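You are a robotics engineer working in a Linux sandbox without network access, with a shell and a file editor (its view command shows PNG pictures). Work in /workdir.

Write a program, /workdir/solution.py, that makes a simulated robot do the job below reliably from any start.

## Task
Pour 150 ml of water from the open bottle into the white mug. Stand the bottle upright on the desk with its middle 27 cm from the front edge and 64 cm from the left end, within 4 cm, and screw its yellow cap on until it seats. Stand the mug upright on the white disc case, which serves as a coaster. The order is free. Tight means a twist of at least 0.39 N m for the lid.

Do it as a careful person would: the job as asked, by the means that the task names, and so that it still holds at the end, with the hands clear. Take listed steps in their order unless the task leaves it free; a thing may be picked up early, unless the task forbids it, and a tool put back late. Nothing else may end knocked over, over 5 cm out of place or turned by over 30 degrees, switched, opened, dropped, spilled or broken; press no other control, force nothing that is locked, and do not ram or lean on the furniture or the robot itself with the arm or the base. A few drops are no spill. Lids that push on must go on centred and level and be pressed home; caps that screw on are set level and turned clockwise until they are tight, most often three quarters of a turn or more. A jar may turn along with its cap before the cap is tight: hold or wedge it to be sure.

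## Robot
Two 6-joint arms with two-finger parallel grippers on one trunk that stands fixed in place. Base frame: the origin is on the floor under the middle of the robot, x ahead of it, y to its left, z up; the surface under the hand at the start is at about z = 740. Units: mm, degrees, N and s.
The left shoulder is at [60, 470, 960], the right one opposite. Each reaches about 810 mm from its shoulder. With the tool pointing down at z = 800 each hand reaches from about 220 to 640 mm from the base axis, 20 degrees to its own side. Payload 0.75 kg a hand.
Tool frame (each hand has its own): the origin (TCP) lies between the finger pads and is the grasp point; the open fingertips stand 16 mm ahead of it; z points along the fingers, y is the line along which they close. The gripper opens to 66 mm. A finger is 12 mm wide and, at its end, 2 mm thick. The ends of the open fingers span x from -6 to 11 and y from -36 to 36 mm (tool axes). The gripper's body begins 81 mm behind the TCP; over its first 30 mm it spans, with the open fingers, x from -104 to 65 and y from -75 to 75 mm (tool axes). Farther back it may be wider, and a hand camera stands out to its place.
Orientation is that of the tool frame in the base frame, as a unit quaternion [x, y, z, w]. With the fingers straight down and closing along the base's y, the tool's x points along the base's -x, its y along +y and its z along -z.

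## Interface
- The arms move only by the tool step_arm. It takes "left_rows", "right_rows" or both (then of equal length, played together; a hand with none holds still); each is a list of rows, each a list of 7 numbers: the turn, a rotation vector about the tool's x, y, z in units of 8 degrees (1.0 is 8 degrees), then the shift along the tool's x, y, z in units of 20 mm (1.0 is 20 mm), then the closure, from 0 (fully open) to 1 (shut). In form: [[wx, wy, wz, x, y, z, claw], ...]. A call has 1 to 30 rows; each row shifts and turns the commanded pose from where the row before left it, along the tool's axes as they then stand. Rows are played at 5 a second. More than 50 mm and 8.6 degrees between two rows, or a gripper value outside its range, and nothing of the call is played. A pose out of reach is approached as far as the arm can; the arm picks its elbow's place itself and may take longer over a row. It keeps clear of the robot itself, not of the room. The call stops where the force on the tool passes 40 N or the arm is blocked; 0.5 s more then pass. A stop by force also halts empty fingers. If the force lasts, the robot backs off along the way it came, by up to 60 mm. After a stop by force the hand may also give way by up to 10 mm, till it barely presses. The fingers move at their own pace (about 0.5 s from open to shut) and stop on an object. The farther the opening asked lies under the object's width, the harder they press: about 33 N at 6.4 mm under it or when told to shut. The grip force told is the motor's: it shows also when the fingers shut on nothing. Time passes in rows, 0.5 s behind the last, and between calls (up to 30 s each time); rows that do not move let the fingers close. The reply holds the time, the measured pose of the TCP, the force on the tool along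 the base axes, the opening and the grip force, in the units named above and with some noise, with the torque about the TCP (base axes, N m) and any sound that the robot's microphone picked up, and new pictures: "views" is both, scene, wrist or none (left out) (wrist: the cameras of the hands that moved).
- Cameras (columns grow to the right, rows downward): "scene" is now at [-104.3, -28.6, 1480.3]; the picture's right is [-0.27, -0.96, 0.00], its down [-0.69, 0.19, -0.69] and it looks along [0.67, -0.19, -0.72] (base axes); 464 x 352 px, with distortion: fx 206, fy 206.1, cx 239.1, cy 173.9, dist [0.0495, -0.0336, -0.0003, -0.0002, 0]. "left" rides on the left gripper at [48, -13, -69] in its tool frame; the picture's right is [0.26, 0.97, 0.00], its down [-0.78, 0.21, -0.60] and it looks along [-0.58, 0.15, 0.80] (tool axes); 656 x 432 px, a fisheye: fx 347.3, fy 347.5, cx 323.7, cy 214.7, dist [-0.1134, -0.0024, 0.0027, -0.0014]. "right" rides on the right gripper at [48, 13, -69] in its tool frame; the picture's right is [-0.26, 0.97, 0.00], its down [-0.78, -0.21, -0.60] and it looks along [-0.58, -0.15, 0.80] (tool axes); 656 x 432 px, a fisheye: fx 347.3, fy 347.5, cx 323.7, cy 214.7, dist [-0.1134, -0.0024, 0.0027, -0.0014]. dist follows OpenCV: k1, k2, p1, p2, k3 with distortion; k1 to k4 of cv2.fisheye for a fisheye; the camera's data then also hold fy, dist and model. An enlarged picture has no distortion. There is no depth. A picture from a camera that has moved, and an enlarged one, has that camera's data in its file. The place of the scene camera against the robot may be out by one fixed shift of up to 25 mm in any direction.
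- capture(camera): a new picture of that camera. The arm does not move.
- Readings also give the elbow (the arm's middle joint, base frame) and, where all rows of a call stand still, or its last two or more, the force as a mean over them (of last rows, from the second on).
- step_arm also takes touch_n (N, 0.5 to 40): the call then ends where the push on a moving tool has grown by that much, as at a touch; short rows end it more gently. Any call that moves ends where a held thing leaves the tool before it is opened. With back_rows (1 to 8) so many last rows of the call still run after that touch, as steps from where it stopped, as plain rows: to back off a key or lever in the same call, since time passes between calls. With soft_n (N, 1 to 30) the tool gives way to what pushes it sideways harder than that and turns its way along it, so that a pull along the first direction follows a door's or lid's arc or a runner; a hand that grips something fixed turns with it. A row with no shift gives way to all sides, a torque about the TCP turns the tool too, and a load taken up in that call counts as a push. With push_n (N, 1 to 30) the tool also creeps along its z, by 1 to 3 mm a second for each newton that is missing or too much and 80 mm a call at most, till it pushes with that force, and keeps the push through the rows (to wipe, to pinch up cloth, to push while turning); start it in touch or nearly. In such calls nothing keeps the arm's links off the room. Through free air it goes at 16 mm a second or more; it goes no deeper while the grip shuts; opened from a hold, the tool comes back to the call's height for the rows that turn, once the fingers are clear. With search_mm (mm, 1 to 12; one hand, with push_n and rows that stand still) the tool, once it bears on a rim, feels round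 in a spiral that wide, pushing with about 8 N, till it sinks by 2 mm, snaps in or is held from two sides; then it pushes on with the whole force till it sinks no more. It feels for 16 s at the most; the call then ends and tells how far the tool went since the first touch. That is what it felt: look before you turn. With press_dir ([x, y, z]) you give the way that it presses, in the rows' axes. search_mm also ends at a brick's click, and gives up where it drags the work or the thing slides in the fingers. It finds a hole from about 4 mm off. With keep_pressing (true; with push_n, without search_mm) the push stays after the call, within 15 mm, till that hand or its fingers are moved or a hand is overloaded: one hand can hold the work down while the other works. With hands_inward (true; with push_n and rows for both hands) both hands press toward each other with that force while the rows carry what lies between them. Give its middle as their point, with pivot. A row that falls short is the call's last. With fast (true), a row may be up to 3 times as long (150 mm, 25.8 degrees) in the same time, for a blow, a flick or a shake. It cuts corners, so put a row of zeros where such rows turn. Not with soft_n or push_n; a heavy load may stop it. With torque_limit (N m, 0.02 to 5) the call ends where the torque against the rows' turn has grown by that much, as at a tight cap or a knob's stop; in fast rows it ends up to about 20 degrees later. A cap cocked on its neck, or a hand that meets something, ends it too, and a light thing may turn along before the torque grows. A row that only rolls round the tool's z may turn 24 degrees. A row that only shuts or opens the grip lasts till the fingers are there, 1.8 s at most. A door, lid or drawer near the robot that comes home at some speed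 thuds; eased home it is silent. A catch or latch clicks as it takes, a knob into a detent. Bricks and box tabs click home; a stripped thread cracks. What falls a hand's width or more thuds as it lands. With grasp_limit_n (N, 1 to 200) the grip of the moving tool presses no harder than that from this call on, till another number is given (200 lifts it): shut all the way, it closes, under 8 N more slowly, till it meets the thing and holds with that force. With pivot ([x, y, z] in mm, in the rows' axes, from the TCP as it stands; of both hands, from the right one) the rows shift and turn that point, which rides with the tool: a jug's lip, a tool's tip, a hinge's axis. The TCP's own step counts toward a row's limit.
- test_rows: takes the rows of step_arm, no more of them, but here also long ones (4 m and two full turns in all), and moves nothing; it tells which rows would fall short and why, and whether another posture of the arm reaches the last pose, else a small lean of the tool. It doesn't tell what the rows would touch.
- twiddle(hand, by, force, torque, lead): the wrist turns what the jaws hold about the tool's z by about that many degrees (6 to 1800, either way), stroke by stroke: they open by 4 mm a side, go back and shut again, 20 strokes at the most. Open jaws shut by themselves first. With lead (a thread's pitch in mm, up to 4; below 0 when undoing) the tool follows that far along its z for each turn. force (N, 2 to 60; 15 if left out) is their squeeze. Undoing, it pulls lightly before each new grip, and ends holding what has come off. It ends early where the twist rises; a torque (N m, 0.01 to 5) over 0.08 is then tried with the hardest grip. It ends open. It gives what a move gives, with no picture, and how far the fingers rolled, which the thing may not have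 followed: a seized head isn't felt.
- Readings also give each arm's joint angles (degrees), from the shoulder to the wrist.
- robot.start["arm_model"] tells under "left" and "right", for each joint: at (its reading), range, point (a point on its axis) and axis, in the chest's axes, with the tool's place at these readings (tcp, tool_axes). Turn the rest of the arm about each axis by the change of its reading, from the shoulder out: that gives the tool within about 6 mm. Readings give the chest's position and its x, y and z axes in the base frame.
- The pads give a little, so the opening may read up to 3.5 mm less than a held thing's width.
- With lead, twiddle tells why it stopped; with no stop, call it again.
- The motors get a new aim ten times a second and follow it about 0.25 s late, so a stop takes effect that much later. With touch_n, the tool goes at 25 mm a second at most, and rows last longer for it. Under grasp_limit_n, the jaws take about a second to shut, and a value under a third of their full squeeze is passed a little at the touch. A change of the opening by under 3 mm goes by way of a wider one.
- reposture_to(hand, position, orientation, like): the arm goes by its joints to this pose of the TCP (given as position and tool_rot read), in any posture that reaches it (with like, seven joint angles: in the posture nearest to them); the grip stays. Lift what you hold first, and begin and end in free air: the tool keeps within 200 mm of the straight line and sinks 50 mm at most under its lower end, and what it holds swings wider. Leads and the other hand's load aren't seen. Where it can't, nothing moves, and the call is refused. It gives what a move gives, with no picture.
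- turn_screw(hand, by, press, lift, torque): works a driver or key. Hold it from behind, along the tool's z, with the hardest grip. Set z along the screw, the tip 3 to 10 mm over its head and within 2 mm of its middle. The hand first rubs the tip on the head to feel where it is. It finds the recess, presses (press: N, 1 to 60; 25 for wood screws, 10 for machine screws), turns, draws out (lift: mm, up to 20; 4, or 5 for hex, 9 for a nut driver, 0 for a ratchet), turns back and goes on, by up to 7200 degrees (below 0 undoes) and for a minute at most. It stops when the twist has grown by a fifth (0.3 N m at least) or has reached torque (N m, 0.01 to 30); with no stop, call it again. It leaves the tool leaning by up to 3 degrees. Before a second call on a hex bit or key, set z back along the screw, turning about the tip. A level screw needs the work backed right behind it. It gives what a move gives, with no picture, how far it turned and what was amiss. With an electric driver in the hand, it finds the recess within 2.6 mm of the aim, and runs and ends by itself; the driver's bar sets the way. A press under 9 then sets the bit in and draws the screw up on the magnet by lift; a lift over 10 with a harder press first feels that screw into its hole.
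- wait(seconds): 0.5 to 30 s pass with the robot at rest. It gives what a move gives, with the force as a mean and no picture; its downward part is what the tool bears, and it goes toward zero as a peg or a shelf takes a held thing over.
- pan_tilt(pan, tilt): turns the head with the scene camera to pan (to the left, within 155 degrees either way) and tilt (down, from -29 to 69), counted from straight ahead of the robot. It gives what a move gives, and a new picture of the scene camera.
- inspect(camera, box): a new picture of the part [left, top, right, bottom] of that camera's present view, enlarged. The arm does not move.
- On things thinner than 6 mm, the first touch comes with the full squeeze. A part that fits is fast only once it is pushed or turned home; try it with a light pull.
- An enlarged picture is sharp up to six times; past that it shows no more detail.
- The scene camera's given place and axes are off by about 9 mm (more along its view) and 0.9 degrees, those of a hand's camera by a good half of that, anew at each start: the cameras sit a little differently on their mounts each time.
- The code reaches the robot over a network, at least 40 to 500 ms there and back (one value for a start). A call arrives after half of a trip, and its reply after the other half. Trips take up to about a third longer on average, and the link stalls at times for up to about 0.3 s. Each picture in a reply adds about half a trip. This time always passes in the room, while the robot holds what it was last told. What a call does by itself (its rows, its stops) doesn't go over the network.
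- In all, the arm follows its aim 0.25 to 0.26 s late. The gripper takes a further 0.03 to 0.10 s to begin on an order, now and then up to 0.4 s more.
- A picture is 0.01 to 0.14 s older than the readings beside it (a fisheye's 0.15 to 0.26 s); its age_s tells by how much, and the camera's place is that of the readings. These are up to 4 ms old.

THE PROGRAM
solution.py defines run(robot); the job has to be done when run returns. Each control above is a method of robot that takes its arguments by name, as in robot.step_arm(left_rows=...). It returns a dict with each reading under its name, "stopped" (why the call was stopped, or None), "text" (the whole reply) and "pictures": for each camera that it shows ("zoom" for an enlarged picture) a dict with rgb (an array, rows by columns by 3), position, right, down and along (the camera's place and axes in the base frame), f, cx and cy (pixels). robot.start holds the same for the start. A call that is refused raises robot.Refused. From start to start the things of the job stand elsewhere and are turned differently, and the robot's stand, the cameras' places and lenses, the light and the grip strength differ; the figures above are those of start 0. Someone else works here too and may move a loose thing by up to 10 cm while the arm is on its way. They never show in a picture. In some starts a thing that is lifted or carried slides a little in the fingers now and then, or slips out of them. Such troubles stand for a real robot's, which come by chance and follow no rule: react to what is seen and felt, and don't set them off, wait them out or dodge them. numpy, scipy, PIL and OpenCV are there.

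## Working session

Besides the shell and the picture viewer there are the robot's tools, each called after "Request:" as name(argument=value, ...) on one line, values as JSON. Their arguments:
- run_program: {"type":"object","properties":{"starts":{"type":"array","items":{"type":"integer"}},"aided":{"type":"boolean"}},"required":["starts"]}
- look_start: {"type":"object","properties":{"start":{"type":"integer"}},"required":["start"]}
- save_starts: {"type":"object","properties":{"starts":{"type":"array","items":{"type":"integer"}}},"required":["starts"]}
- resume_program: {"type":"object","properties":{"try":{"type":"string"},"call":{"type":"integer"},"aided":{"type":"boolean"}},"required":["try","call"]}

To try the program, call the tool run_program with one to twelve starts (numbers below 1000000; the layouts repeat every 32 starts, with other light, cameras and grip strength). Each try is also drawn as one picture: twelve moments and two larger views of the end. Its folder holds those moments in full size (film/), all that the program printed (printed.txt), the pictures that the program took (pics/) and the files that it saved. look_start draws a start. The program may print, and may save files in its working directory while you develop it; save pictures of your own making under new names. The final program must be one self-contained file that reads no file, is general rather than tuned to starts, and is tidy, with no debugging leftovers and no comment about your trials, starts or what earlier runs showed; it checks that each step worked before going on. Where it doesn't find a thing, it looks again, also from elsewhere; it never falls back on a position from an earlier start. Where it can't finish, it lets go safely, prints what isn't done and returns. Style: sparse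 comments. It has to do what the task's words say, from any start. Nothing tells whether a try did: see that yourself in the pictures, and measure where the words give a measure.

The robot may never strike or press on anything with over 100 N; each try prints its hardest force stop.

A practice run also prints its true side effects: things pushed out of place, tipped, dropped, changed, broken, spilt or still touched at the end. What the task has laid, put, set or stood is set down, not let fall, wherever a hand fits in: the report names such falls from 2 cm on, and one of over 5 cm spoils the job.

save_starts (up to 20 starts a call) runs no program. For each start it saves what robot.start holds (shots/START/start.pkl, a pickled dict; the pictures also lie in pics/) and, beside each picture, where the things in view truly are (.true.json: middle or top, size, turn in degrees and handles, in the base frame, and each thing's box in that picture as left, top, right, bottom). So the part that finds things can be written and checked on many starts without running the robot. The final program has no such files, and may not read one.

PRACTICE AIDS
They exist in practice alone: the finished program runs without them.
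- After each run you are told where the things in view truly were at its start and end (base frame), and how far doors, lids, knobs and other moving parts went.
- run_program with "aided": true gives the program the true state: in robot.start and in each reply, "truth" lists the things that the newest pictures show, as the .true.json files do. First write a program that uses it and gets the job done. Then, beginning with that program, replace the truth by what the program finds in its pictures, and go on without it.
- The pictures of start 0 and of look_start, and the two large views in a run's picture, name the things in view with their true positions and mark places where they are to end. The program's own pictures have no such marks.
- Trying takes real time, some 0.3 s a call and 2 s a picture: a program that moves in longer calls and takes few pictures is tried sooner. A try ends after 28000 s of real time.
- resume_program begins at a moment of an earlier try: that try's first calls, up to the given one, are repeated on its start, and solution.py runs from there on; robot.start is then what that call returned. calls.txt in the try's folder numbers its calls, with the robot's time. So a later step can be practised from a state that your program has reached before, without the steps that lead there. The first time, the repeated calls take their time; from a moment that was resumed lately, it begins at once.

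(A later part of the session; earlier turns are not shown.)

```bash
cd /workdir && sed -n 420,600p job.py
```

```text
        arm, heading = self.right, bearing(-self.right.goal.R[:, 0])
        for above in heights:
            arm.go(top_hold(thing(kind.high * UP), thing.up, heading, above), speed=above / 5, within=1 + above / 20)
            thing, span = arm.see(kind, thing, span, 3), 5
        arm.go(top_hold(thing(kind.high * UP), thing.up, heading, 1), speed=3, within=1.5)
        arm.close(CAP_WIDTH)
        return thing

    def hover(self, kind, roll, back=0):
        arm, place = self.right, self.at[kind].p + self.right.bias
        arm.park()
        arm.open(48)
        arm.go(arm.drawn_in(Pose([*(place - back * along(arm.radial(place)))[:2], SAFE_Z - 30], attitude(arm.radial(place), 0))))
        self.recheck(kind)
        arm.roll_by(roll, spin=8, rest=2)
        return Pose(place)

    def take_cap(self):
        """Lifts the cap; gives its rim in the tool's frame, and the desk's height and normal as this arm has them."""
        arm = self.right
        cap = self.at[CAP](CAP_H * UP) + arm.bias
        other = self.left.pose(HAND[:, :3]) - self.left.bias + arm.bias
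        posts = self.posts(arm, BOTTLE, MUG) + list(np.c_[other + np.outer(HAND[:, 3], UP), HAND[:, 3]])
        rooms = {roll: arm.room([top_hold(cap, UP, arm.radial(cap) - roll)], posts) for roll in range(-150, 121, 30)}
        roll = max(rooms, key=lambda roll: min(rooms[roll], 10) - roll / 100)
        log('cap rooms', roll, np.round(list(rooms.values())))
        check(rooms[roll] > -6, "the right hand has no way to the cap")
        cap = self.take_top(CAP, self.hover(CAP, roll), (75, 35, 15), 40)
        log_true(self.robot, 'lid')
        cap = arm.see(CAP, cap, 4, 3)
        rim = arm.pose.local(cap.p)
        arm.lift(CARRY)
        return rim, cap.p[2], cap.up, roll

    def set_cap(self):
        arm = self.right
        # The held cap hides much of the hand's view, so the neck is looked for first.
        neck = arm.see(NECK, self.hover(BOTTLE, 0, 25), 45, 1)
        log_true(self.robot, 'bottle')
        rim, floor, up, roll = self.take_cap()
        neck = Pose([*neck.p[:2], floor], upright(up))
        R = upright(up) @ attitude(arm.radial(neck.p) - roll, 0)

        def over(gap):
            return Pose(neck((MOUTH + gap) * UP) - R @ rim, R)

        arm.go(Pose([*arm.goal.p[:2], over(45).p[2]], arm.goal.R), speed=18, within=8)
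        arm.go(over(40), speed=18, within=5)
        arm.check_load()
        held = arm.see(CAP, arm.pose * Pose(rim, turn([1, 0, 0], 180)), 4)
        log('rim', rim, arm.pose.local(held.p))
        rim = arm.pose.local(held.p)
        for gap, span in ((30, 20), (14, 5), (5, 4)):
            neck = stood(NECK, arm.see(NECK, neck, span, 1), arm.eye.p, floor)
            arm.go(over(gap), speed=3, within=1 + gap / 15)
            log_true(self.robot, 'lid', 'bottle')
        arm.check_load()
        neck = stood(NECK, arm.see(NECK, neck, 4, 1), arm.eye.p, floor)
        # One camera tells the place least well along the tool's x, so the cap is tried that way first.
        for x, y in ((0.5, 0), (3, 0), (-2, 0), (0.5, 2.5), (0.5, -2.5), (5.5, 0), (-4.5, 0)):
            seat = over(-SEAT).moved(R @ [x, y, 0])
            if y or x != 0.5:
                arm.go(seat.moved((SEAT + 5) * UP), speed=3, within=1.5)
            arm.sink(seat)
            arm.check_load()
            log('sunk', arm.pose.p - seat.p); log_true(self.robot, 'lid', 'bottle')
            if arm.pose.p[2] < seat.p[2] + 4.5:
                return neck, rim
        raise Missed("the cap doesn't go onto the neck")

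    def screw(self, neck, pivot):
        arm, turned = self.right, 0
        for _ in range(4):
            twists = []
            while arm.roll < 150:
                rise = twists[-1] - min(twists[0], 0.15) if twists else 0
                step = 4 if rise > 0.15 else 10 if turned > 190 or self.capped else 25
                arm.roll_by(step, pivot, spin=5)
                arm.check_load()
                turned += step
                twists.append(arm.twist)
                log('twist', turned, float(twists[-1])); log_true(self.robot, 'lid', 'bottle')
                rise = np.array(twists) - min(twists[0], 0.15)
                check(self.capped or turned > 130 or rise[-1] < 0.3, "the cap jams")
                if rise[-1] > 1.35 * TIGHT or len(rise) > 4 and rise[-4:].min() > 1.08 * TIGHT:
                    self.capped, arm.way_back = True, None
                    return
            self.capped = True
            arm.open()
            arm.go(Pose(arm.pose.p + 25 * UP, arm.goal.R), speed=5, within=3)
            arm.roll_by(-150 - arm.roll, spin=8)
            neck, pivot = self.take_top(TOP, neck, (25, 15), 8), (0, 0, 0)
        raise Missed("the cap doesn't get tight")

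    def close_bottle(self):
        if self.tight:
            return
        self.find(BOTTLE, MUG)
        place = self.at[BOTTLE].p
        if self.capped and self.spot(TOP, self.at[BOTTLE]).score < TOP.sure:
            self.capped = False
        if not self.capped:
            self.find(CAP)
        if not self.workable(place, 0) or not self.capped and apart(place, self.at[CAP].p) < 140:
            station = self.station()
            self.put_bottle(self.take_bottle(self.right), station)
            self.find(BOTTLE)
        hold = self.take_bottle(self.left)
        if self.capped:
            self.screw(self.take_top(TOP, self.hover(BOTTLE, -150), (45, 25, 15), 25), (0, 0, 0))
        else:
            self.screw(*self.set_cap())
        self.right.leave()
        self.tight = True
        log_true(self.robot, 'lid', 'bottle')
        self.put_bottle(hold, self.goal)

    def stand_bottle(self):
        self.find(BOTTLE, MUG)
        if apart(self.at[BOTTLE].p, self.goal) > 18:
            arm = self.left if self.side_heading(self.right, self.at[BOTTLE].p) is None else self.right
            self.put_bottle(self.take_bottle(arm), self.goal)
            self.find(BOTTLE)
            check(apart(self.at[BOTTLE].p, self.goal) < 18, "the bottle stands off its place")

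    def set_up(self):
        for arm in self.arms:
            arm.calibrate()
        self.measure_desk()

    def let_go(self):
        for arm in (self.right, self.left):
            for _ in range(8):
                try:
                    arm.leave()
                    break
                except (Missed, self.robot.Refused) as trouble:
                    print(f"withdrawing the {arm.side} hand: {trouble}")

    def attempt(self, step):
        for _ in range(TRIES):
            try:
                log('=====', step.__name__)
                step()
                return True
            except (Missed, self.robot.Refused) as trouble:
                print(f"{step.__name__}: {trouble}")
                log('MISSED', trouble); log_true(self.robot, 'lid', 'bottle', 'mug')
                self.let_go()
        return False


TRIES = 3


def run(robot):
    robot = Tape(robot, *TAPE)
    job = Job(robot)
    steps = [(job.set_up, "finding the things"), (job.seat_mug, "standing the mug on the case"),
             (job.pour, "pouring the water"), (job.close_bottle, "screwing the cap on"),
             (job.seat_mug, "checking the mug"), (job.stand_bottle, "standing the bottle in its place")]
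    for i, (step, _) in enumerate(steps):
        if not job.attempt(step):
            print("Not done:", "; ".join(what for _, what in steps[i:]))
            return
    print(f"Done, with about {(job.level - MUG_FLOOR) * ML_PER_MM:.0f} ml in the mug.")
```

```bash
cd /workdir && cat vis.py per.py; cat ed.py lg.py t21.py t34.py
```

```text
LIGHT, GREEN, YELLOW, ANY = range(4)
FULL = np.array([0.12, 0.15, 0.25, 0.15])


def channels(rgb):
    c = np.log(rgb.astype(np.float32) + 10)
    light = c.mean(-1)
    some = c[::3, ::3].reshape(-1, 3)
    colour = np.ptp(some, axis=1)
    pale = some[colour <= max(0.6, np.percentile(colour, 20))]
    bright = pale[pale.mean(1) >= np.percentile(pale.mean(1), 60)]
    r, g, b = np.moveaxis(c - np.median(bright, axis=0), -1, 0)
    return np.dstack([light, np.maximum(g - np.maximum(r, b), 0), np.maximum(np.minimum(r, g) - b, 0), b - r])


def sample(img, uv):
    flat = np.clip(uv, -9999, 9999).astype(np.float32).reshape(-1, 2)
    n = len(flat)
    flat = np.pad(flat, ((0, -n % 1024), (0, 0))).reshape(-1, 1024, 2)
    out = cv2.remap(img, flat, None, cv2.INTER_LINEAR, borderMode=cv2.BORDER_REPLICATE)
    return out.reshape((-1,) + img.shape[2:])[:n].reshape(uv.shape[:-1] + img.shape[2:])


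def line(a, b, inward, kind, n=12):
    a, b = np.asarray(a, float), np.asarray(b, float)
    P = a + (b - a) * np.linspace(0, 1, n)[:, None]
    return np.c_[P, np.tile(np.r_[unit(b - a), unit(inward), kind], (n, 1))]


def arc(r, z, mid, half, inward, kind, n=24):
    a = mid + np.radians(half) * (np.arange(n) + 0.5 - n / 2) * 2 / n
    out = np.c_[np.cos(a), np.sin(a), 0 * a]
    return np.c_[r * out + z * UP, np.cross(UP, out), inward[0] * out + inward[1] * UP, np.full(n, kind)]


def flanks(r, z0, z1, eye, kind, n=12):
    mid, half = facing(r, eye)
    outs = [along(np.degrees(mid) + s * half) for s in (1, -1)]
    return np.vstack([line(r * o + z0 * UP, r * o + z1 * UP, -o, kind, n) for o in outs])


def facing(r, eye):
    return np.arctan2(eye[1], eye[0]), np.degrees(np.arccos(min(r / np.hypot(*eye[:2]), 0.95)))


def along(heading):
    return np.array([np.cos(np.radians(heading)), np.sin(np.radians(heading)), 0.0])


class Pose:
    def __init__(self, p, R=np.eye(3), score=0.0):
        self.p, self.R, self.score = np.array(p, float), R, score

    def __call__(self, P):
        return np.asarray(P, float) @ self.R.T + self.p

    def local(self, P):
        return (np.asarray(P, float) - self.p) @ self.R

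    def __mul__(self, other):
        return Pose(self(other.p), self.R @ other.R)

    def inverse(self):
        return Pose(-self.p @ self.R, self.R.T)

    def moved(self, by):
        return Pose(self.p + by, self.R)

    def toward(self, other, n):
        w = rotvec(other.R @ self.R.T)
        return [Pose(self.p + (other.p - self.p) * t, spun(w * t) @ self.R) for t in np.arange(1, n + 1) / n]

    @property
    def up(self):
        return self.R[:, 2]


def outline(view, shape, pose):
    E = shape(pose.local(view.p))
    P = pose(E[:, :3])
    uv = view.pixel(P)
    t = unit(view.pixel(P + 0.1 * E[:, 3:6] @ pose.R.T) - uv + 1e-9)
    n = np.c_[t[:, 1], -t[:, 0]]
    n *= np.where(((view.pixel(P + 0.1 * E[:, 6:9] @ pose.R.T) - uv) * n).sum(1) < 0, -1, 1)[:, None]
    return P, uv, n, E[:, 9].astype(int)


def contrast(view, img, uv, n, kind, gap):
    d = sample(img, uv + gap * n) - sample(img, uv - gap * n)
    d[..., ANY] = np.abs(d[..., LIGHT]) + np.abs(d[..., ANY])
    d = np.take_along_axis(d, np.broadcast_to(kind, d.shape[:-1])[..., None], -1)[..., 0]
    return d / FULL[kind] * view.shows(uv)


def search(view, shape, pose, shifts, step):
    P, _, n, kind = outline(view, shape, pose)
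    px = max(step * view.scale(P.mean(0)), 1.4)
    img = view.blurred(0.45 * px)
    score = np.concatenate([
        np.clip(contrast(view, img, view.pixel(P + part[:, None]), n, kind, 0.6 * px), -1, 1).mean(1)
        for part in np.array_split(shifts, len(shifts) // 2000 + 1)])
    return score


def fit(views, shape, pose, slack=(30, 30, 30, 6, 6, 0), reaches=(4, 3, 2, 1.2, 0.8)):
    slack = np.maximum(np.array(slack, float), 1e-4)
    total = np.zeros(6)
    pose = Pose(pose.p, pose.R)
    for reach in reaches:
        found = [outline(v, shape, pose) for v in views]
        pivot = np.vstack([f[0] for f in found]).mean(0)
        J, e, w, tol, seen = [], [], [], [], 0
        for view, (P, uv, n, kind) in zip(views, found):
            k = view.scale(pivot)
            px = max(reach * k, 2.0)
            s = np.linspace(-px, px, 41)
            gap = max(px / 6, 1.0)
            c = contrast(view, view.blurred(0.6 * gap), uv + s[:, None, None] * n, n, kind, gap)
            best = (np.sign(c) * np.sqrt(np.abs(c)) * (1 - 0.25 * (s[:, None] / px) ** 2 * (reach > 1.5))).argmax(0)
            G = np.stack([((view.pixel(P + 0.1 * a) - uv) * n).sum(1) * 10 / k for a in np.eye(3)], 1)
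            J.append(np.c_[G, np.radians(np.cross(P - pivot, G))] @ np.kron(np.eye(2), pose.R))
            e.append(s[best] / k)
            w.append(np.clip(c[best, np.arange(len(P))], 0, 1) * (best % 40 > 0))
            tol.append(np.full(len(P), max(reach / 4, 0.6 / k)))
            seen += view.shows(uv).sum()
        J, e, w, tol = np.vstack(J), np.concatenate(e), np.concatenate(w), np.concatenate(tol)
        x = np.zeros(6)
        for widen in (4, 3, 2, 1.5, 1, 1, 1):
            W = w / (1 + ((e - J @ x) / (widen * tol)) ** 2) ** 2 / (3 * tol) ** 2
            x = np.linalg.solve(J.T * W @ J + np.diag(slack ** -2), J.T @ (W * e) - total / slack ** 2)
        total += x
        dR = Rot.from_rotvec(pose.R @ x[3:], degrees=True).as_matrix()
        score = (w * (np.abs(e - J @ x) < 2 * tol)).sum() / max(seen, 30)
        pose = Pose(pivot + dR @ (pose.p - pivot) + pose.R @ x[:3], dR @ pose.R, score)
    return pose


def grid(*spans):
    axes = [np.arange(-round(half / step), round(half / step) + 1) * step for half, step in spans]
    return np.stack(np.meshgrid(*axes), -1).reshape(-1, len(spans)).astype(float)


def sight_grid(view, p, across, step, deep, deep_step):
    z = unit(p - view.p)
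    x = unit(np.cross(view.R[:, 1], z))
    return grid((across, step), (across, step), (deep, deep_step)) @ np.array([x, np.cross(z, x), z])


def finger_shape(width):
    E = []
    for s in (1, -1):
        near, far = np.array([7.5, s * width / 2, 16]), np.array([-2.5, s * width / 2, 16])
        outer = near + [0, s * 1.55, 0]
        inner_run, outer_run = np.array([-0.352, s * 0.096, -1]), np.array([0.199, s * 0.439, -1])
        E += [line(far + inner_run, far + 20 * inner_run, [0, -s, 0], LIGHT),
              line(far + [1, 0, 0], near - [1, 0, 0], [0, -s, 0], LIGHT),
              line(outer + outer_run, outer + 20 * outer_run, [1, 0, 0.3], LIGHT)]
    return lambda eye: np.vstack(E)


LABEL_R, LABEL_LOW, LABEL_HIGH = 32.4, 63.5, 112.4
RING_R, RING_LOW, RING_HIGH = 15.6, 198.1, 201.8


def label_shape(eye):
    mid, half = facing(LABEL_R, eye)
    half -= 4
    return np.vstack([arc(LABEL_R, LABEL_LOW, mid, half, (0, 1), GREEN, 32),
                      arc(LABEL_R, LABEL_HIGH - 1.3, mid, half, (0, 1), GREEN),
                      arc(LABEL_R, LABEL_HIGH, mid, half, (0, -1), GREEN, 12),
                      flanks(LABEL_R, LABEL_LOW + 1, LABEL_HIGH - 1, eye, ANY, 16)])


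def ring_shape(eye):
    mid, half = facing(RING_R, eye)
    return np.vstack([arc(RING_R, RING_LOW, mid, half - 4, (0, 1), YELLOW, 20),
                      arc(RING_R, RING_HIGH, mid, half - 4, (0, -1), YELLOW, 20),
                      flanks(RING_R, RING_LOW + 1, RING_HIGH - 1, eye, YELLOW, 4)])


def bottle_shape(eye):
    return np.vstack([label_shape(eye), ring_shape(eye)])


MUG_R, MUG_H, MUG_WALL, MUG_FLOOR = 39.0, 95.0, 3.2, 5.5
CASE = np.array([125.0, 142.0, 10.0])


def tube_side(C, T, radius, eye, toward, kind):
    n = unit(np.cross(T, C - eye))
    n *= np.sign((n * toward).sum(1))[:, None]
    return np.c_[C + radius * n, T, -n, np.full(len(C), kind)]


def rim_shape(eye):
    E = arc(MUG_R - MUG_WALL / 2, MUG_H - MUG_WALL / 2, 0, 180, (1, 0), LIGHT, 64)
    C, T, out = E[:, :3], E[:, 3:6], E[:, 6:9]
    near = (out * (eye - C)).sum(1) > 0
    return np.vstack([tube_side(C, T, MUG_WALL / 2, eye, -out, LIGHT)[near],
                      tube_side(C, T, MUG_WALL / 2, eye, out, ANY)[~near],
                      arc(MUG_R - MUG_WALL + 0.3, MUG_H - 1, np.arctan2(-eye[1], -eye[0]), 80, (1, 0), LIGHT)])


def mug_shape(eye):
    return np.vstack([rim_shape(eye), flanks(MUG_R, 8, MUG_H - 6, eye, ANY, 12)])


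def case_shape(eye):
    E = []
    for a, b in ((0, 1), (1, 0)):
        for s in (1, -1):
            out, run = s * np.eye(3)[a], np.eye(3)[b] * (CASE[b] / 2 - 3)
            mid = out * (CASE[a] / 2 - 0.5) + CASE[2] * UP
            E.append(line(mid - out * 0.7 - run, mid - out * 0.7 + run, -out, LIGHT, 16))
            if eye @ out > CASE[a] / 2:
                mid = mid - CASE[2] * UP
            E.append(line(mid + out * 0.5 - run, mid + out * 0.5 + run, out, LIGHT, 16))
    return np.vstack(E)


CAP_R, CAP_H = 15.6, 13.0
MOUTH, CROWN = 213.0, 217.5


def cap_shape(eye, low=0.0, high=CAP_H):
    mid, half = facing(CAP_R, eye)
    return np.vstack([arc(CAP_R - 0.7, high - 0.4, mid + np.pi, 175 - half, (-1, 0), YELLOW),
                      arc(CAP_R, low + 0.3, mid, half - 5, (-1, 0), YELLOW),
                      flanks(CAP_R, high - CAP_H + 1, high - 2, eye, YELLOW, 4)])


def crown_shape(eye):
    return cap_shape(eye, RING_LOW, CROWN)


def collar_shape(eye):
    mid = np.arctan2(eye[1], eye[0])
    return np.vstack([arc(RING_R - 0.2, RING_LOW + 0.5, mid, 85, (-1, 0), YELLOW, 36),
                      arc(RING_R - 1.1, RING_HIGH, mid, 85, (1, 0), YELLOW, 36)])


# posts: upright cylinders (x, top, radius) that the hands keep clear of
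Kind = namedtuple("Kind", "name shapes low high radius grain least sure posts")
BOTTLE = Kind("bottle", (label_shape, bottle_shape), 60, 205, 35, 2.0, 0.3, 0.42, ((0, 150, 33), (0, 185, 26), (0, 220, 17)))
MUG = Kind("mug", (rim_shape, mug_shape), 0, 95, 45, 2.0, 0.4, 0.55, ((0, 95, 40), (50, 84, 9), (66, 80, 12)))
COASTER = Kind("disc case", (case_shape,), 0, 10, 95, 2.0, 0.42, 0.56, ())
CAP = Kind("cap", (cap_shape,), 0, 13, 22, 1.5, 0.48, 0.6, ((0, 13, 16),))
NECK = Kind("bottle's neck", (collar_shape,), 198, 202, 22, 0.8, 0.48, 0.6, ())
TOP = Kind("cap on the bottle", (crown_shape,), 198, 218, 22, 1.5, 0.4, 0.53, ())


def best(view, shape, pose, shifts, step):
    score = search(view, shape, pose, shifts, step)
    return Pose(pose.p + shifts[score.argmax()], pose.R, score.max())


def find_edge(view, mid, inward, half):
    run = half * np.cross(UP, inward)
    shape = lambda eye: line(-run, run, inward, LIGHT, 60)
    shifts = grid((130, 2)) * inward
    found = max((best(view, shape, Pose(mid, turn(UP, a)), shifts, 3) for a in range(-12, 13)), key=lambda f: f.score)
    return fit([view], shape, found, (5, 5, 0, 0, 0, 1), (4, 3))


def case_guesses(view, middle, span):
    light = view.blurred(0.5)[..., LIGHT]
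    lines = np.clip(cv2.morphologyEx(light, cv2.MORPH_BLACKHAT, np.ones((5, 5))) / 0.25, 0, 1)
    dark = np.float32(light < np.percentile(light, 75) - 0.45)
    maps = cv2.GaussianBlur(np.dstack([lines, dark]), (0, 0), 0.8)
    steps = np.arange(-span - 90, span + 90, 2.0)
    cells = np.stack(np.broadcast_arrays(steps[:, None], steps, CASE[2]), -1)
    a, b = (CASE[:2] / 4).round().astype(int) * 2
    border = np.zeros((a + 9, b + 9), np.float32)
    border[:], border[3:-3, 3:-3], border[6:-6, 6:-6], border[9:-9, 9:-9] = -0.5, 1, -0.5, 0
    found = []
    for yaw in range(-90, 90, 3):
        frame = Pose(middle, turn(UP, yaw))
        top = sample(maps, view.pixel(frame(cells)))
        score = cv2.filter2D(top[..., 0], -1, border) / (6 * (a + b)) - 0.5 * cv2.blur(top[..., 1], (b, a))
        score[apart(cells, 0) > span] = -1
        for _ in range(3):
            cell = cells.reshape(-1, 3)[score.argmax()]
            found.append(Pose(frame(cell - CASE[2] * UP), frame.R, score.max()))
            score[apart(cells, cell) < 20] = -1
    return distinct(found, 5)


def distinct(found, n, gap=15):
    kept = []
    for pose in sorted(found, key=lambda f: -f.score):
        if len(kept) < n and all(np.linalg.norm(pose.p - k.p) > gap for k in kept):
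            kept.append(pose)
    return kept


def likely(view, shape, pose, shifts, step, n, gap=15):
    score = search(view, shape, pose, shifts, step)
    return distinct([Pose(pose.p + shifts[i], pose.R, score[i]) for i in np.argsort(score)[-200 * n:]], n, gap)


def guesses(view, kind, middle, span):
    if kind is COASTER:
        return case_guesses(view, middle, span)
    shape = bottle_shape if kind is BOTTLE else kind.shapes[0]
    return likely(view, shape, Pose(middle), grid((span, 2.5), (span, 2.5), (0, 1)), 2.5, 3)


def handle_scores(view, mug, yaws):
    a = np.radians(np.linspace(-55, 80, 16))
    middle, run = np.c_[44 + 27 * np.cos(a), 0 * a, 51 + 27 * np.sin(a)], np.c_[-np.sin(a), 0 * a, np.cos(a)]
    img = view.blurred(max(0.9 * view.scale(mug.p), 0.7))
    read = lambda P: sample(img, view.pixel(mug(P)))[..., [LIGHT, ANY]]
    eye = mug.local(view.p)
    glaze = np.median(read(arc(MUG_R - 1.5, MUG_H, 0, 180, (1, 0), 0)[:, :3]), axis=0)
    scores = []
    for yaw in yaws:
        C, T = middle @ turn(UP, yaw).T, run @ turn(UP, yaw).T
        n = unit(np.cross(T, C - eye))
        path = C[:, None] + np.arange(2, 90, 3)[:, None] * unit(eye - C)[:, None]
        open_view = ~((np.hypot(path[..., 0], path[..., 1]) < MUG_R + 3) & (path[..., 2] < MUG_H + 3)).any(1)
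        step = [np.abs(read(C + s * 7.5 * n) - read(C + s * 3.5 * n)) @ [1, 2] for s in (1, -1)]
        rough = np.abs(read(C + 3 * T) - read(C - 3 * T)) @ [1, 2]
        alike = np.exp(-(((read(C) - glaze) / [0.5, 0.06]) ** 2).sum(1))
        evidence = np.clip((np.sqrt(step[0] * step[1]) - rough) / 0.1, -0.3, 1) * alike
        scores.append((evidence * open_view).sum() / len(a) + 0.15 * (1 - open_view.mean()))
    return np.array(scores)


def waterline(view, mug):
    eye = mug.local(view.p)
    heights = np.arange(4, MUG_H - 8, 0.5)
    wall = arc(MUG_R - MUG_WALL, 0, np.arctan2(-eye[1], -eye[0]), 55, (1, 0), 0, 56)[:, :3] + heights[:, None, None] * UP
    gate = wall + (eye - wall) * (MUG_H - wall[..., 2:]) / (eye[2] - wall[..., 2:])
    c = sample(view.blurred(0.8), view.pixel(mug(wall)))
    seen = np.hypot(gate[..., 0], gate[..., 1]) < MUG_R - MUG_WALL - 1.5
    step = c[:-5] - c[5:]
    vote = np.minimum(np.clip(step[..., ANY] / 0.04, -1, 1), np.clip(-step[..., LIGHT] / 0.06, -1, 1)) * seen[:-5]
    score = vote.sum(1) / np.maximum(seen[:-5].sum(1), 20)
    near = np.abs(np.arange(len(score)) - score.argmax()) <= 4
    weight = np.maximum(score - 0.5 * score.max(), 1e-9) * near
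    return (heights[:-5] + 1.25) @ weight / weight.sum(), score.max()
def sub(f,a,b):
    s=open(f).read(); assert s.count(a)==1,(f,a,s.count(a)); open(f,'w').write(s.replace(a,b))
import sys,re
# lg.py RUN 'from1>>from2' nlines [mode: b brief, m with last move of each group, a all] [back]
L=open('runs/'+sys.argv[1]+'/log.txt').read().split('\n')
n=int(sys.argv[3]); mode=sys.argv[4] if len(sys.argv)>4 else 'b'; i0=-1
for a in sys.argv[2].split('>>'): i0=next(i for i,l in enumerate(L) if a in l and i>i0)
i0-=int(sys.argv[5]) if len(sys.argv)>5 else 0
out=[]; view=''
ismove=lambda l: l.startswith(('left #','right #'))
goal=lambda l: l.split('goal')[1].split('err')[0] if ismove(l) else None
for i,l in enumerate(L[i0:],i0):
    l=re.sub(r'stops so far: \d+, the hardest at \d+ N','',l)
    if l.startswith('  view'): view=l.split()[1]; continue
    if ismove(l):
        said=l.split(' w ')[1].split(' ',1)[1].strip()
        if mode=='b' and not said: continue
        if mode=='m' and not said and i+1<len(L) and goal(L[i+1])==goal(l): continue
        l=re.sub(r' t \S+ goal','',l).replace('right #','R').replace('left #','L')
    l=re.sub(r'\[64.0, 64.0, 213.0\]|\[32.0, 32.0, 13.0\]|\[116.0, 78.0, 95.0\]|np.float64|water (?=b)|\[\[.*|\(the readings are.*','',l); l=re.sub(r'\.0\b','',l); l=re.sub(r'\.([ \]])',r'\1',l); l=re.sub(r' +',' ',l).replace('[ ','[').replace(' ]',']')
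    l=re.sub(r'-?\d{3,}\.\d',lambda m:'%.0f'%float(m[0]),l)
    if view and l.startswith((' see',' spot','watch','gauge')): l+=' v'+view
    out.append(l[:170])
print('\n'.join(out[:n]))
import sys,re,glob
for d in sys.argv[1:]:
    L=open(d+'/log.txt').read().split('\n'); o=[]
    for i,l in enumerate(L):
        if l.startswith('watch'):
            m=re.search(r'watch (\S+) ring off \[(.*?)\] tilt (\S+) (\S+) rim (\S+) .* level (\S+) (\S+)',l); t=L[i+1].split('213.0]')[1].split() if 'TRUE' in L[i+1] else ['','']
            if float(m[3])>63: o.append(f'w({m[1]} a{float(m[3]):.1f} v{float(m[4]):.1f} t{t[1]} '+(f'L{float(m[6]):.1f})' if float(m[7])>.35 else '-)'))
        if l.startswith('dose'):
            t=L[i+1].split('213.0]')[1].split() if 'TRUE' in L[i+1] else ['','']
            o.append('D[%.1f a%.1f t%s]'%(*map(float,l.split()[1:3]),t[1]))
        if l.startswith('gauge'): o.append(l)
    print(d[5:],' '.join(o))
import sys,re,numpy as np
np.set_printoptions(precision=0,suppress=True,linewidth=200)
num=lambda s: np.array([float(x) for x in re.findall(r'-?\d+\.?\d*',s.replace('float64',''))])
for d in sys.argv[1:]:
    L=open(d+'/log.txt').read().split('\n')
    P=[i for i,l in enumerate(L) if l.startswith('pinch (')]
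    for i in P:
        out=[]; last=None
        for l in L[i+1:]:
            if l.startswith(('pinch','=====','MISSED')): 
                if out and l.startswith('MISSED'): out.append(l[:40])
                break
            if l.startswith(('left #','right #')): last=l
            if 'TRUE mug' in l and last:
                a=num(l); g=num(last.split('goal')[1].split(']')[0]); e=num(last.split('err')[1].split(']')[0]); w=float(last.split(' w ')[1].split()[0])
                out.append((a[7],a[2],g[2]+e[2],w,a[:2]-19*np.array([np.cos(np.radians(a[6])),np.sin(np.radians(a[6]))]),a[6]))
            if 'TRUE sealed' in l: out.append(out[-1][4]-num(l)[:2])
        if out:
            p=num(L[i]); z0=out[0][2]
            print(d[5:].replace('start',''),L[i][8],'lean',p[5],'side',p[4],'rot',p[3]-p[2],'|',' '.join(f'(t{o[0]:.0f} m{o[1]-787.5:+.0f} a{o[2]-z0:+.0f} w{o[3]})' if isinstance(o,tuple) else str(o) for o in out if not(isinstance(o,tuple) and o[3]>30)))
```

```bash
cd /workdir && ls runs | tail -30; python3 t21.py runs/025_*; python3 t34.py runs/025_*
```

```text
022_start26
022_start27
022_start4
022_start6
022_start8
023_start10
023_start22
023_start24
023_start25
023_start27
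023_start28
023_start29
023_start31
023_start4
023_start5
023_start8
023_start9
024_start8
025_start0
025_start10
025_start18
025_start2
025_start21
025_start22
025_start27
025_start29
025_start30
025_start31
025_start8
025_start9
025_start0 D[84.3 a82.9 t85] D[85.0 a83.2 t85] gauge 41.51 1.0
025_start10 D[80.8 a79.5 t81] D[81.8 a80.3 t82] D[82.8 a81.4 t83] D[84.4 a83.3 t83] D[85.5 a84.4 t85] D[85.8 a85.1 t85] gauge 41.94 1.0
025_start18 D[80.8 a81.2 t78] w(0.25 a64.4 v64.0 t61 -) D[81.8 a82.3 t79] w(0.26 a64.5 v64.3 t61 -) w(0.24 a63.2 v62.8 t60 -) D[82.8 a82.3 t79] w(0.23 a63.5 v64.5 t60 -) D[83.8 a83.6 t80] w(0.24 a63.2 v64.0 t60 -) D[84.8 a84.5 t81] w(0.24 a63.3 v63.2 t59 -) D[85.8 a85.6 t82] w(0.24 a63.0 v63.8 t59 L25.1) D[87.5 a87.0 t83] w(0.21 a63.5 v64.2 t60 L32.0) D[88.5 a88.7 t85] w(0.23 a63.3 v64.1 t59 L40.9) gauge 40.82 1.0
025_start2 D[82.0 a82.5 t82] w(0.34 a63.4 v63.3 t63 -) D[83.0 a83.1 t83] w(0.33 a63.5 v63.2 t63 L28.4) D[84.4 a84.3 t84] D[85.1 a84.4 t84] D[85.7 a85.1 t85] D[85.8 a85.3 t85] gauge 40.76 0.99
025_start21 
025_start22 w(0.3 a64.3 v63.7 t62 -) w(0.29 a64.4 v63.3 t61 -) D[80.7 a82.7 t80] w(0.31 a65.7 v64.7 t63 -) D[81.7 a84.0 t81] w(0.28 a65.1 v63.6 t62 -) w(0.28 a64.4 v62.7 t61 -) D[82.7 a83.5 t81] w(0.29 a64.2 v64.5 t61 -) D[83.7 a84.7 t82] w(0.27 a64.4 v64.5 t61 -) D[84.7 a86.1 t83] w(0.28 a64.6 v64.5 t62 L31.9) D[85.7 a86.9 t84] w(0.27 a64.5 v63.7 t61 L37.0) D[86.1 a87.5 t84] w(0.28 a64.4 v63.8 t61 L41.5)
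025_start27 D[84.3 a82.5 t84] D[85.5 a83.9 t84] D[85.9 a84.5 t85] gauge 43.42 1.0
025_start29 D[82.2 a80.1 t82] D[83.2 a81.0 t83] D[84.5 a82.5 t85] D[84.8 a82.8 t85] gauge 41.56 1.0
025_start30 D[84.3 a82.5 t79] D[85.3 a83.6 t80] D[86.3 a84.7 t81] D[87.3 a85.5 t82] D[88.3 a86.6 t83] D[89.7 a87.8 t84] D[90.3 a88.2 t84] D[90.6 a88.8 t85]
025_start31 D[81.3 a81.4 t82] w(0.24 a63.2 v63.6 t63 -) D[82.3 a82.2 t82] w(0.24 a63.1 v63.6 t63 L25.3) D[84.1 a84.0 t84] w(0.25 a63.1 v63.5 t63 L34.4) D[84.8 a84.7 t85] w(0.25 a63.5 v64.2 t64 L40.4) D[84.8 a84.3 t85] gauge 44.96 0.98
025_start8 D[82.4 a79.9 t85] D[82.6 a80.2 t85] gauge 44.0 1.0
025_start9 D[87.6 a82.7 t87] gauge 51.75 1.0
025_0 r lean 30.0 side 1.0 rot -2.0 | (t2 m+0 a+0 w5.2) (t1 m+36 a+36 w5.2) (t1 m+44 a+44 w5.2) [ 1. -5.]
025_10 l lean 30.0 side 1.0 rot 12.0 | (t2 m+2 a+0 w5.4) (t2 m+42 a+41 w5.4) (t2 m+42 a+41 w5.4) [4. 8.]
025_18 r lean 37.0 side -1.0 rot -65.0 | (t6 m+6 a+0 w5.3) (t5 m+46 a+45 w4.8) (t5 m+44 a+48 w5.0) [ 7. -8.]
025_2 l lean 30.0 side -1.0 rot 18.0 | (t0 m-0 a+0 w6.1) (t4 m+36 a+38 w5.4) (t5 m+40 a+43 w5.4) [ 3. -1.]
025_21 r lean 22.0 side 1.0 rot -11.0 | (t4 m+2 a+0 w4.4) MISSED the right hand lost what it held
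025_22 l lean 30.0 side 1.0 rot -6.0 | (t1 m+0 a+0 w5.3) (t3 m+38 a+39 w5.4) (t3 m+38 a+41 w5.4) [-1.  1.]
025_27 r lean 30.0 side 1.0 rot 2.0 | (t0 m+0 a+0 w6.0) (t3 m+36 a+39 w5.8) (t4 m+44 a+46 w5.8) [2. 5.]
025_29 l lean 22.0 side 1.0 rot 8.0 | (t0 m-0 a+0 w4.4) (t4 m+36 a+38 w4.1) (t4 m+44 a+44 w4.1) [2. 5.]
025_30 l lean 37.0 side 1.0 rot 23.0 | (t1 m+0 a+0 w6.5) (t2 m+40 a+39 w5.9) (t3 m+46 a+43 w5.9) [-3. -2.]
025_31 l lean 44.0 side 1.0 rot 48.0 | (t4 m+4 a+0 w8.0) (t4 m+46 a+45 w7.5) (t5 m+50 a+50 w7.5) [-6. 17.]
025_8 l lean 37.0 side 1.0 rot 39.0 | (t2 m+2 a+0 w5.3) (t1 m+34 a+35 w5.3) (t4 m+42 a+41 w5.3) [10. -9.]
025_9 r lean 22.0 side 1.0 rot -1.0 | (t3 m+0 a+0 w4.0) (t2 m+44 a+44 w4.0) (t2 m+44 a+46 w4.0) [-1. -4.]
```

```bash
cd /workdir && grep -H "MISSED" runs/02[1-5]_*/log.txt | sed 's/runs\///; s/\/log.txt:MISSED//' | cut -c1-130; ls runs/025_start21; cat runs/025_start21/printed.txt | head -20
```

```text
021_start1 the right hand's camera lost sight of the bottle's neck
021_start1 the right hand's camera lost sight of the bottle's neck
021_start1 the right hand's camera lost sight of the bottle's neck
021_start15 the mug isn't on the middle of the case
021_start27 the mug isn't on the middle of the case
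021_start27 the right arm stopped: stopped in row 2 (right hand): the force on the tool passed its limit at 40 N (the readings are
021_start27 the disc case has been moved
021_start4 the mug isn't on the middle of the case
021_start4 the disc case has been moved
021_start4 the mug isn't on the middle of the case
021_start6 the right hand's camera lost sight of the bottle's neck
021_start6 the right hand's camera lost sight of the bottle's neck
021_start6 the right hand's camera lost sight of the bottle's neck
022_start10 the right arm stopped: stopped in row 3 (right hand): the force on the tool passed its limit at 40 N (the readings are
022_start10 the right hand has no way to the bottle
022_start10 the right hand has no way to the bottle
022_start13 the right arm stopped: stopped in row 3 (right hand): the force on the tool passed its limit at 40 N (the readings are
022_start17 the left hand lost what it held
022_start24 the right hand's camera lost sight of the cap
022_start24 the right hand's camera lost sight of the cap
022_start24 the right hand's camera lost sight of the cap
022_start27 there is too little water in the mug
022_start4 there is too little water in the mug
022_start4 the right hand's camera lost sight of the bottle
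022_start4 the bottle is nowhere to be seen
022_start8 the left hand's camera lost sight of the mug
022_start8 there is too little water in the mug
022_start8 the cap doesn't go onto the neck
022_start8 the cap doesn't go onto the neck
022_start8 the cap doesn't go onto the neck
023_start10 the left hand's camera lost sight of the bottle
023_start10 the left hand's camera lost sight of the bottle
023_start10 the left hand's camera lost sight of the bottle
023_start22 the left arm stopped: stopped in row 5 (left hand): the force on the tool passed its limit at 40 N (the readings are f
023_start22 the left arm stopped: stopped in row 4 (left hand): the force on the tool passed its limit at 40 N (the readings are f
023_start22 the left arm stopped: stopped in row 3 (left hand): the force on the tool passed its limit at 40 N (the readings are f
023_start24 the left arm stopped: stopped in row 4 (left hand): the force on the tool passed its limit at 40 N (the readings are f
023_start24 the left arm stopped: stopped in row 4 (left hand): the force on the tool passed its limit at 40 N (the readings are f
023_start27 the right hand's camera lost sight of the mug
023_start27 the bottle has slid in the fingers
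023_start27 the right hand has no way to the bottle
023_start27 the right hand has no way to the bottle
023_start28 the left hand's camera lost sight of the mug
023_start29 the left arm stopped: stopped in row 3 (left hand): the force on the tool passed its limit at 40 N (the readings are f
023_start29 the left arm stopped: stopped in row 3 (left hand): the force on the tool passed its limit at 40 N (the readings are f
023_start29 the left arm stopped: stopped in row 3 (left hand): the force on the tool passed its limit at 40 N (the readings are f
023_start31 the left hand's camera lost sight of the mug
023_start31 the mug isn't on the middle of the case
023_start31 the left arm stopped: stopped in row 3 (left hand): the force on the tool passed its limit at 40 N (the readings are f
023_start31 the left arm stopped: stopped in row 2 (left hand): the force on the tool passed its limit at 40 N (the readings are f
023_start31 the left arm stopped: stopped in row 3 (left hand): the force on the tool passed its limit at 40 N (the readings are f
023_start8 the left arm stopped: stopped in row 5 (left hand): the force on the tool passed its limit at 40 N (the readings are fr
023_start8 the left arm stopped: stopped in row 4 (left hand): the force on the tool passed its limit at 40 N (the readings are fr
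023_start8 the left arm stopped: stopped in row 5 (left hand): the force on the tool passed its limit at 40 N (the readings are fr
023_start9 the left arm stopped: stopped in row 4 (left hand): the force on the tool passed its limit at 40 N (the readings are fr
023_start9 the left arm stopped: stopped in row 4 (left hand): the force on the tool passed its limit at 40 N (the readings are fr
023_start9 the left arm stopped: stopped in row 4 (left hand): the force on the tool passed its limit at 40 N (the readings are fr
025_start10 the left arm stopped: left hand out of reach, approached as far as the arm can
025_start10 the left arm stopped: left hand out of reach, approached as far as the arm can
025_start10 the left arm stopped: left hand out of reach, approached as far as the arm can
025_start18 the right hand's grip missed
025_start21 the right hand lost what it held
025_start21 there is no free place for the bottle
025_start21 there is no free place for the bottle
025_start22 the bottle has slid in the fingers
025_start30 the bottle has slid in the fingers
025_start9 the right hand's camera lost sight of the mug
calls.txt
film
film.png
log.txt
pics
printed.txt
solution.py
tape
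v001.pkl
v002.pkl
v003.pkl
v004.pkl
v005.pkl
v006.pkl
v007.pkl
v008.pkl
v009.pkl
v010.pkl
v011.pkl
v012.pkl
v013.pkl
v014.pkl
v015.pkl
v016.pkl
v017.pkl
v018.pkl
v019.pkl
v020.pkl
v021.pkl
v022.pkl
v023.pkl
v024.pkl
v025.pkl
v026.pkl
v027.pkl
v028.pkl
v029.pkl
v030.pkl
v031.pkl
v032.pkl
v033.pkl
v034.pkl
v035.pkl
v036.pkl
v037.pkl
v038.pkl
v039.pkl
v040.pkl
v041.pkl
v042.pkl
v043.pkl
v044.pkl
v045.pkl
v046.pkl
v047.pkl
v048.pkl
v049.pkl
v050.pkl
v051.pkl
v052.pkl
v053.pkl
v054.pkl
v055.pkl
v056.pkl
v057.pkl
v058.pkl
v059.pkl
v060.pkl
v061.pkl
v062.pkl
v063.pkl
v064.pkl
v065.pkl
v066.pkl
v067.pkl
v068.pkl
v069.pkl
v070.pkl
v071.pkl
v072.pkl
v073.pkl
seat_mug: the right hand lost what it held
seat_mug: there is no free place for the bottle
seat_mug: there is no free place for the bottle
Not done: standing the mug on the case; pouring the water; screwing the cap on; checking the mug; standing the bottle in its place
```

```bash
cd /workdir && python3 lg.py 025_start21 'pinch (>>pinch (' 30 a; python3 lg.py 022_start17 'lost what' 14 a 10; grep -H '^slid' runs/02[35]_*/log.txt | sed 's/runs\///; s/\/log.txt:slid//' | awk '{a[$1]=a[$1]" "$2"/"$3} END{for(k in a) print k, a[k]}' | sort
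```

```text
pinch ('right', (14), (3), (51), (40), (1), (22))
R89 [310 60 883] err [-1.5 -6 -8] [-1.2 0.7 -0.1] F [-8 -19 2] q [66 38 71 -6 52 18] w 44 
R90 [310 60 883] err [-0.5 -1.5 -3.9] [-0.5 0.3 -0.1] F [-7 -19 1] q [66 38 70 -6 52 18] w 44 
 cands 10 [52.6 12.9 51.6]
 see mug [333 42.4 738] [1 -0.3] 0.53 in tool [13.3 -30.5 44.3] v47
R92 [305 63.3 831] err [1.7 3.2 1.2] [0.1 -0.1 -0.1] F [3 3 5] q [67 42 72 -7 44 20] w 44 
R93 [305 63.3 831] err [0 -0.8 -5.8] [-0.4 0.1 -0.1] F [2 2 2] q [67 42 74 -7 44 20] w 44 
R94 [305 63.3 831] err [-0.5 -1.2 -6.3] [-0.4 0.2 -0.2] F [2 7 3] q [67 42 74 -7 44 20] w 4.4 
 TRUE mug [317, 44, 789] -180 4 [736, 841] 
R96 [305 63.3 873] err [-4.6 -7.7 -37.8] [-3.1 1.4 -0] F [-2 -1 -12] q [67 41 72 -6 49 19] w 4.4 
R97 [305 63.3 873] err [-1.7 -1.2 -29.5] [-1.8 0.8 0] F [-1 -0 -12] q [67 41 71 -6 49 19] w 4.4 
R98 [305 63.3 873] err [0.7 3.4 -18.2] [0 0 0] F [9 20 -8] q [67 40 71 -6 48 19] w 4.4 
R99 [305 63.3 873] err [1.7 2.7 -7.7] [0.4 -0.3 -0.1] F [7 17 -8] q [67 39 71 -6 48 19] w 4.4 
R100 [305 63.3 873] err [1.1 1.5 2.3] [0.6 -0.3 -0.2] F [5 14 -5] q [67 38 71 -6 49 19] w 0 
MISSED the right hand lost what it held
 TRUE bottle [382, -171, 846] -127 0 [740, 953]
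 TRUE mug [229, 125, 784] -132 69 [713, 854] 
 TRUE lid [310, -250, 746] -90 0 [740, 753]
R102 [305 63.3 873] err [0.4 1.3 3.1] [0.6 -0.2 0.1] F [5 12 -5] q [67 38 71 -6 49 19] w 43.7 
R103 [305 63.3 953] err [1.4 2.4 -2.9] [0 -0.2 -0] F [-1 -1 -9] q [67 35 62 -6 62 18] w 43.7 
R104 [305 61.6 1055] err [1.2 3.8 24.4] [2.5 -1.3 -0] F [-13 -28 -14] q [67 35 37 -5 84 15] w 43.7 
R105 [400 -470 1100] err [6.2 1.5 -10.5] [-0.3 1.6 -0.1] F [17 1 6] q [0 -1 86 -0 97 0] w 43.7 
===== seat_mug
 spot disc case [542 -66.4 755] 0.98 v49
 spot bottle [380 -188 754] 0.58 v51
 spot mug [358 -297 746] 0.18 v52
 spot mug [427 -206 738] 0.34 v53
 spot mug [419 -286 751] 0.27 v54
 spot mug [744 -4 757] 0.47 v56
 spot mug [739 -3.9 752] 0.39 v57
L86 [364 82.6 878] err [-1.2 0.8 -3.2] [0.4 0.1 0.1] F [-8 10 2] q [56 19 106 -20 29 34] w 44.1 
 see mug [390 112 739] [0.1 -1.5] 0.48 in tool [15.7 37.2 39.1] v41
L88 [367 82.8 831] err [2.2 -3 0.6] [-0.1 -0.1 0] F [-0 -0 6] q [55 25 106 -26 23 39] w 44.1 
L89 [367 82.8 831] err [1 -0.9 -1.7] [0.2 -0 0.2] F [4 -6 3] q [55 25 107 -26 22 39] w 44.1 
L90 [367 82.8 831] err [0.8 -0.7 -2] [0.1 -0.1 0.2] F [2 -4 4] q [55 25 107 -26 22 40] w 5.8 
 TRUE mug [401, 104, 788] -2 0 [740, 835] 
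L92 [367 82.8 873] err [-4.5 7.4 -25.7] [2.2 1.7 0.3] F [-1 0 -13] q [55 22 107 -20 28 34] w 5.7 
L93 [367 82.8 873] err [0.4 1.5 -17.5] [1.2 1.1 -0.1] F [-1 1 -12] q [55 22 105 -20 28 33] w 5.7 
L94 [367 82.8 873] err [2.8 -2.2 -2.7] [-0.4 -0.2 0.2] F [2 -2 -5] q [55 20 105 -21 28 34] w 0 
MISSED the left hand lost what it held
 TRUE bottle [388, -116, 846] 93 0 [740, 953]
 TRUE mug [376, 76, 789] -13 3 [739, 839] 
 TRUE lid [310, -200, 746] -90 0 [740, 753]
L96 [367 82.8 873] err [4.4 -1.5 -1.8] [-0.3 -0.7 0.4] F [2 -0 1] q [55 20 105 -22 28 35] w 43.6 
023_start10  3.41/58.5 3.34/58.5
023_start22  8.17/59.7 5.76/59.2 4.54/59.3
023_start24  5.21/58.7 5.09/58.8 3.82/58.8 3.35/57.1 4.62/57.0 7.72/57.0 8.75/56.4 7.8/56.2 3.39/57.5 6.96/56.8
023_start25  1.6/58.3 1.37/58.5 3.66/59.3 3.32/59.3 2.98/59.0 3.19/59.0 4.02/59.2 3.61/59.2
023_start27  2.78/58.8 3.71/58.7 6.81/58.1 14.33/57.7
023_start28  2.79/59.0 4.32/58.9 2.16/58.5 2.13/58.5 2.63/58.9 2.01/58.9 3.26/58.5 3.11/58.5 6.97/58.5 8.25/58.5 4.92/57.9 4.51/58.0
023_start29  3.34/58.8 0.97/58.5 4.6/58.8
023_start31  3.02/59.0 4.98/59.0 2.61/58.4 3.82/59.2 3.14/59.0
023_start4  2.94/58.6 2.94/58.6 9.37/59.4 6.99/59.4 7.39/59.5 7.18/59.0 5.17/57.3 5.23/57.3
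023_start5  3.98/58.6 3.81/58.6 4.34/58.6 4.7/58.6 4.52/58.4 3.94/58.4 2.36/57.6 3.05/57.6
023_start8  2.74/58.8 2.66/58.7 4.38/57.5
023_start9  2.22/59.3 2.15/59.3 3.31/58.0 3.05/58.1 5.24/57.7
025_start0  3.8/59.5 1.71/59.5 1.97/59.2 4.05/59.2 3.92/58.0 3.64/58.0
025_start10  3.15/58.6 3.11/58.6 3.27/58.5 6.67/57.5 9.61/57.0 9.35/57.0
025_start18  3.47/58.4 3.41/58.4 3.23/58.8 2.47/58.7 3.68/58.7 6.82/58.7 4.94/58.1 4.72/58.1
025_start2  2.54/58.7 2.38/58.7 2.55/58.9 5.14/58.9 2.34/58.9 1.64/58.9
025_start21  2.95/59.1 3.1/59.1
025_start22  2.17/59.1 2.48/59.1 7.57/58.6 11.49/58.6 3.49/58.7 4.96/58.7
025_start27  2.6/58.8 3.91/58.8 2.85/59.1 4.51/59.1 6.49/58.0 7.42/58.0 2.09/57.3 2.1/57.3
025_start29  3.63/58.7 3.68/58.7 3.73/58.8 4.16/58.8 2.08/58.1 2.19/58.1
025_start30  2.19/57.5 3.51/57.5 3.04/58.4 6.96/56.9 14.45/55.7 4.42/58.2 4.65/58.2 3.15/58.4 3.17/58.5
025_start31  2.78/58.3 5.08/58.3 5.51/59.0 5.58/59.0 4.0/58.6 5.76/58.6 7.81/58.5 7.05/58.5
025_start8  8.21/60.4 6.85/60.3 7.55/60.1 7.21/60.3 3.33/58.0 3.62/57.9
025_start9  1.29/58.9 1.06/58.9 4.17/58.6 6.24/58.7 6.2/58.7 6.03/58.7 4.41/57.4 2.6/57.4
```

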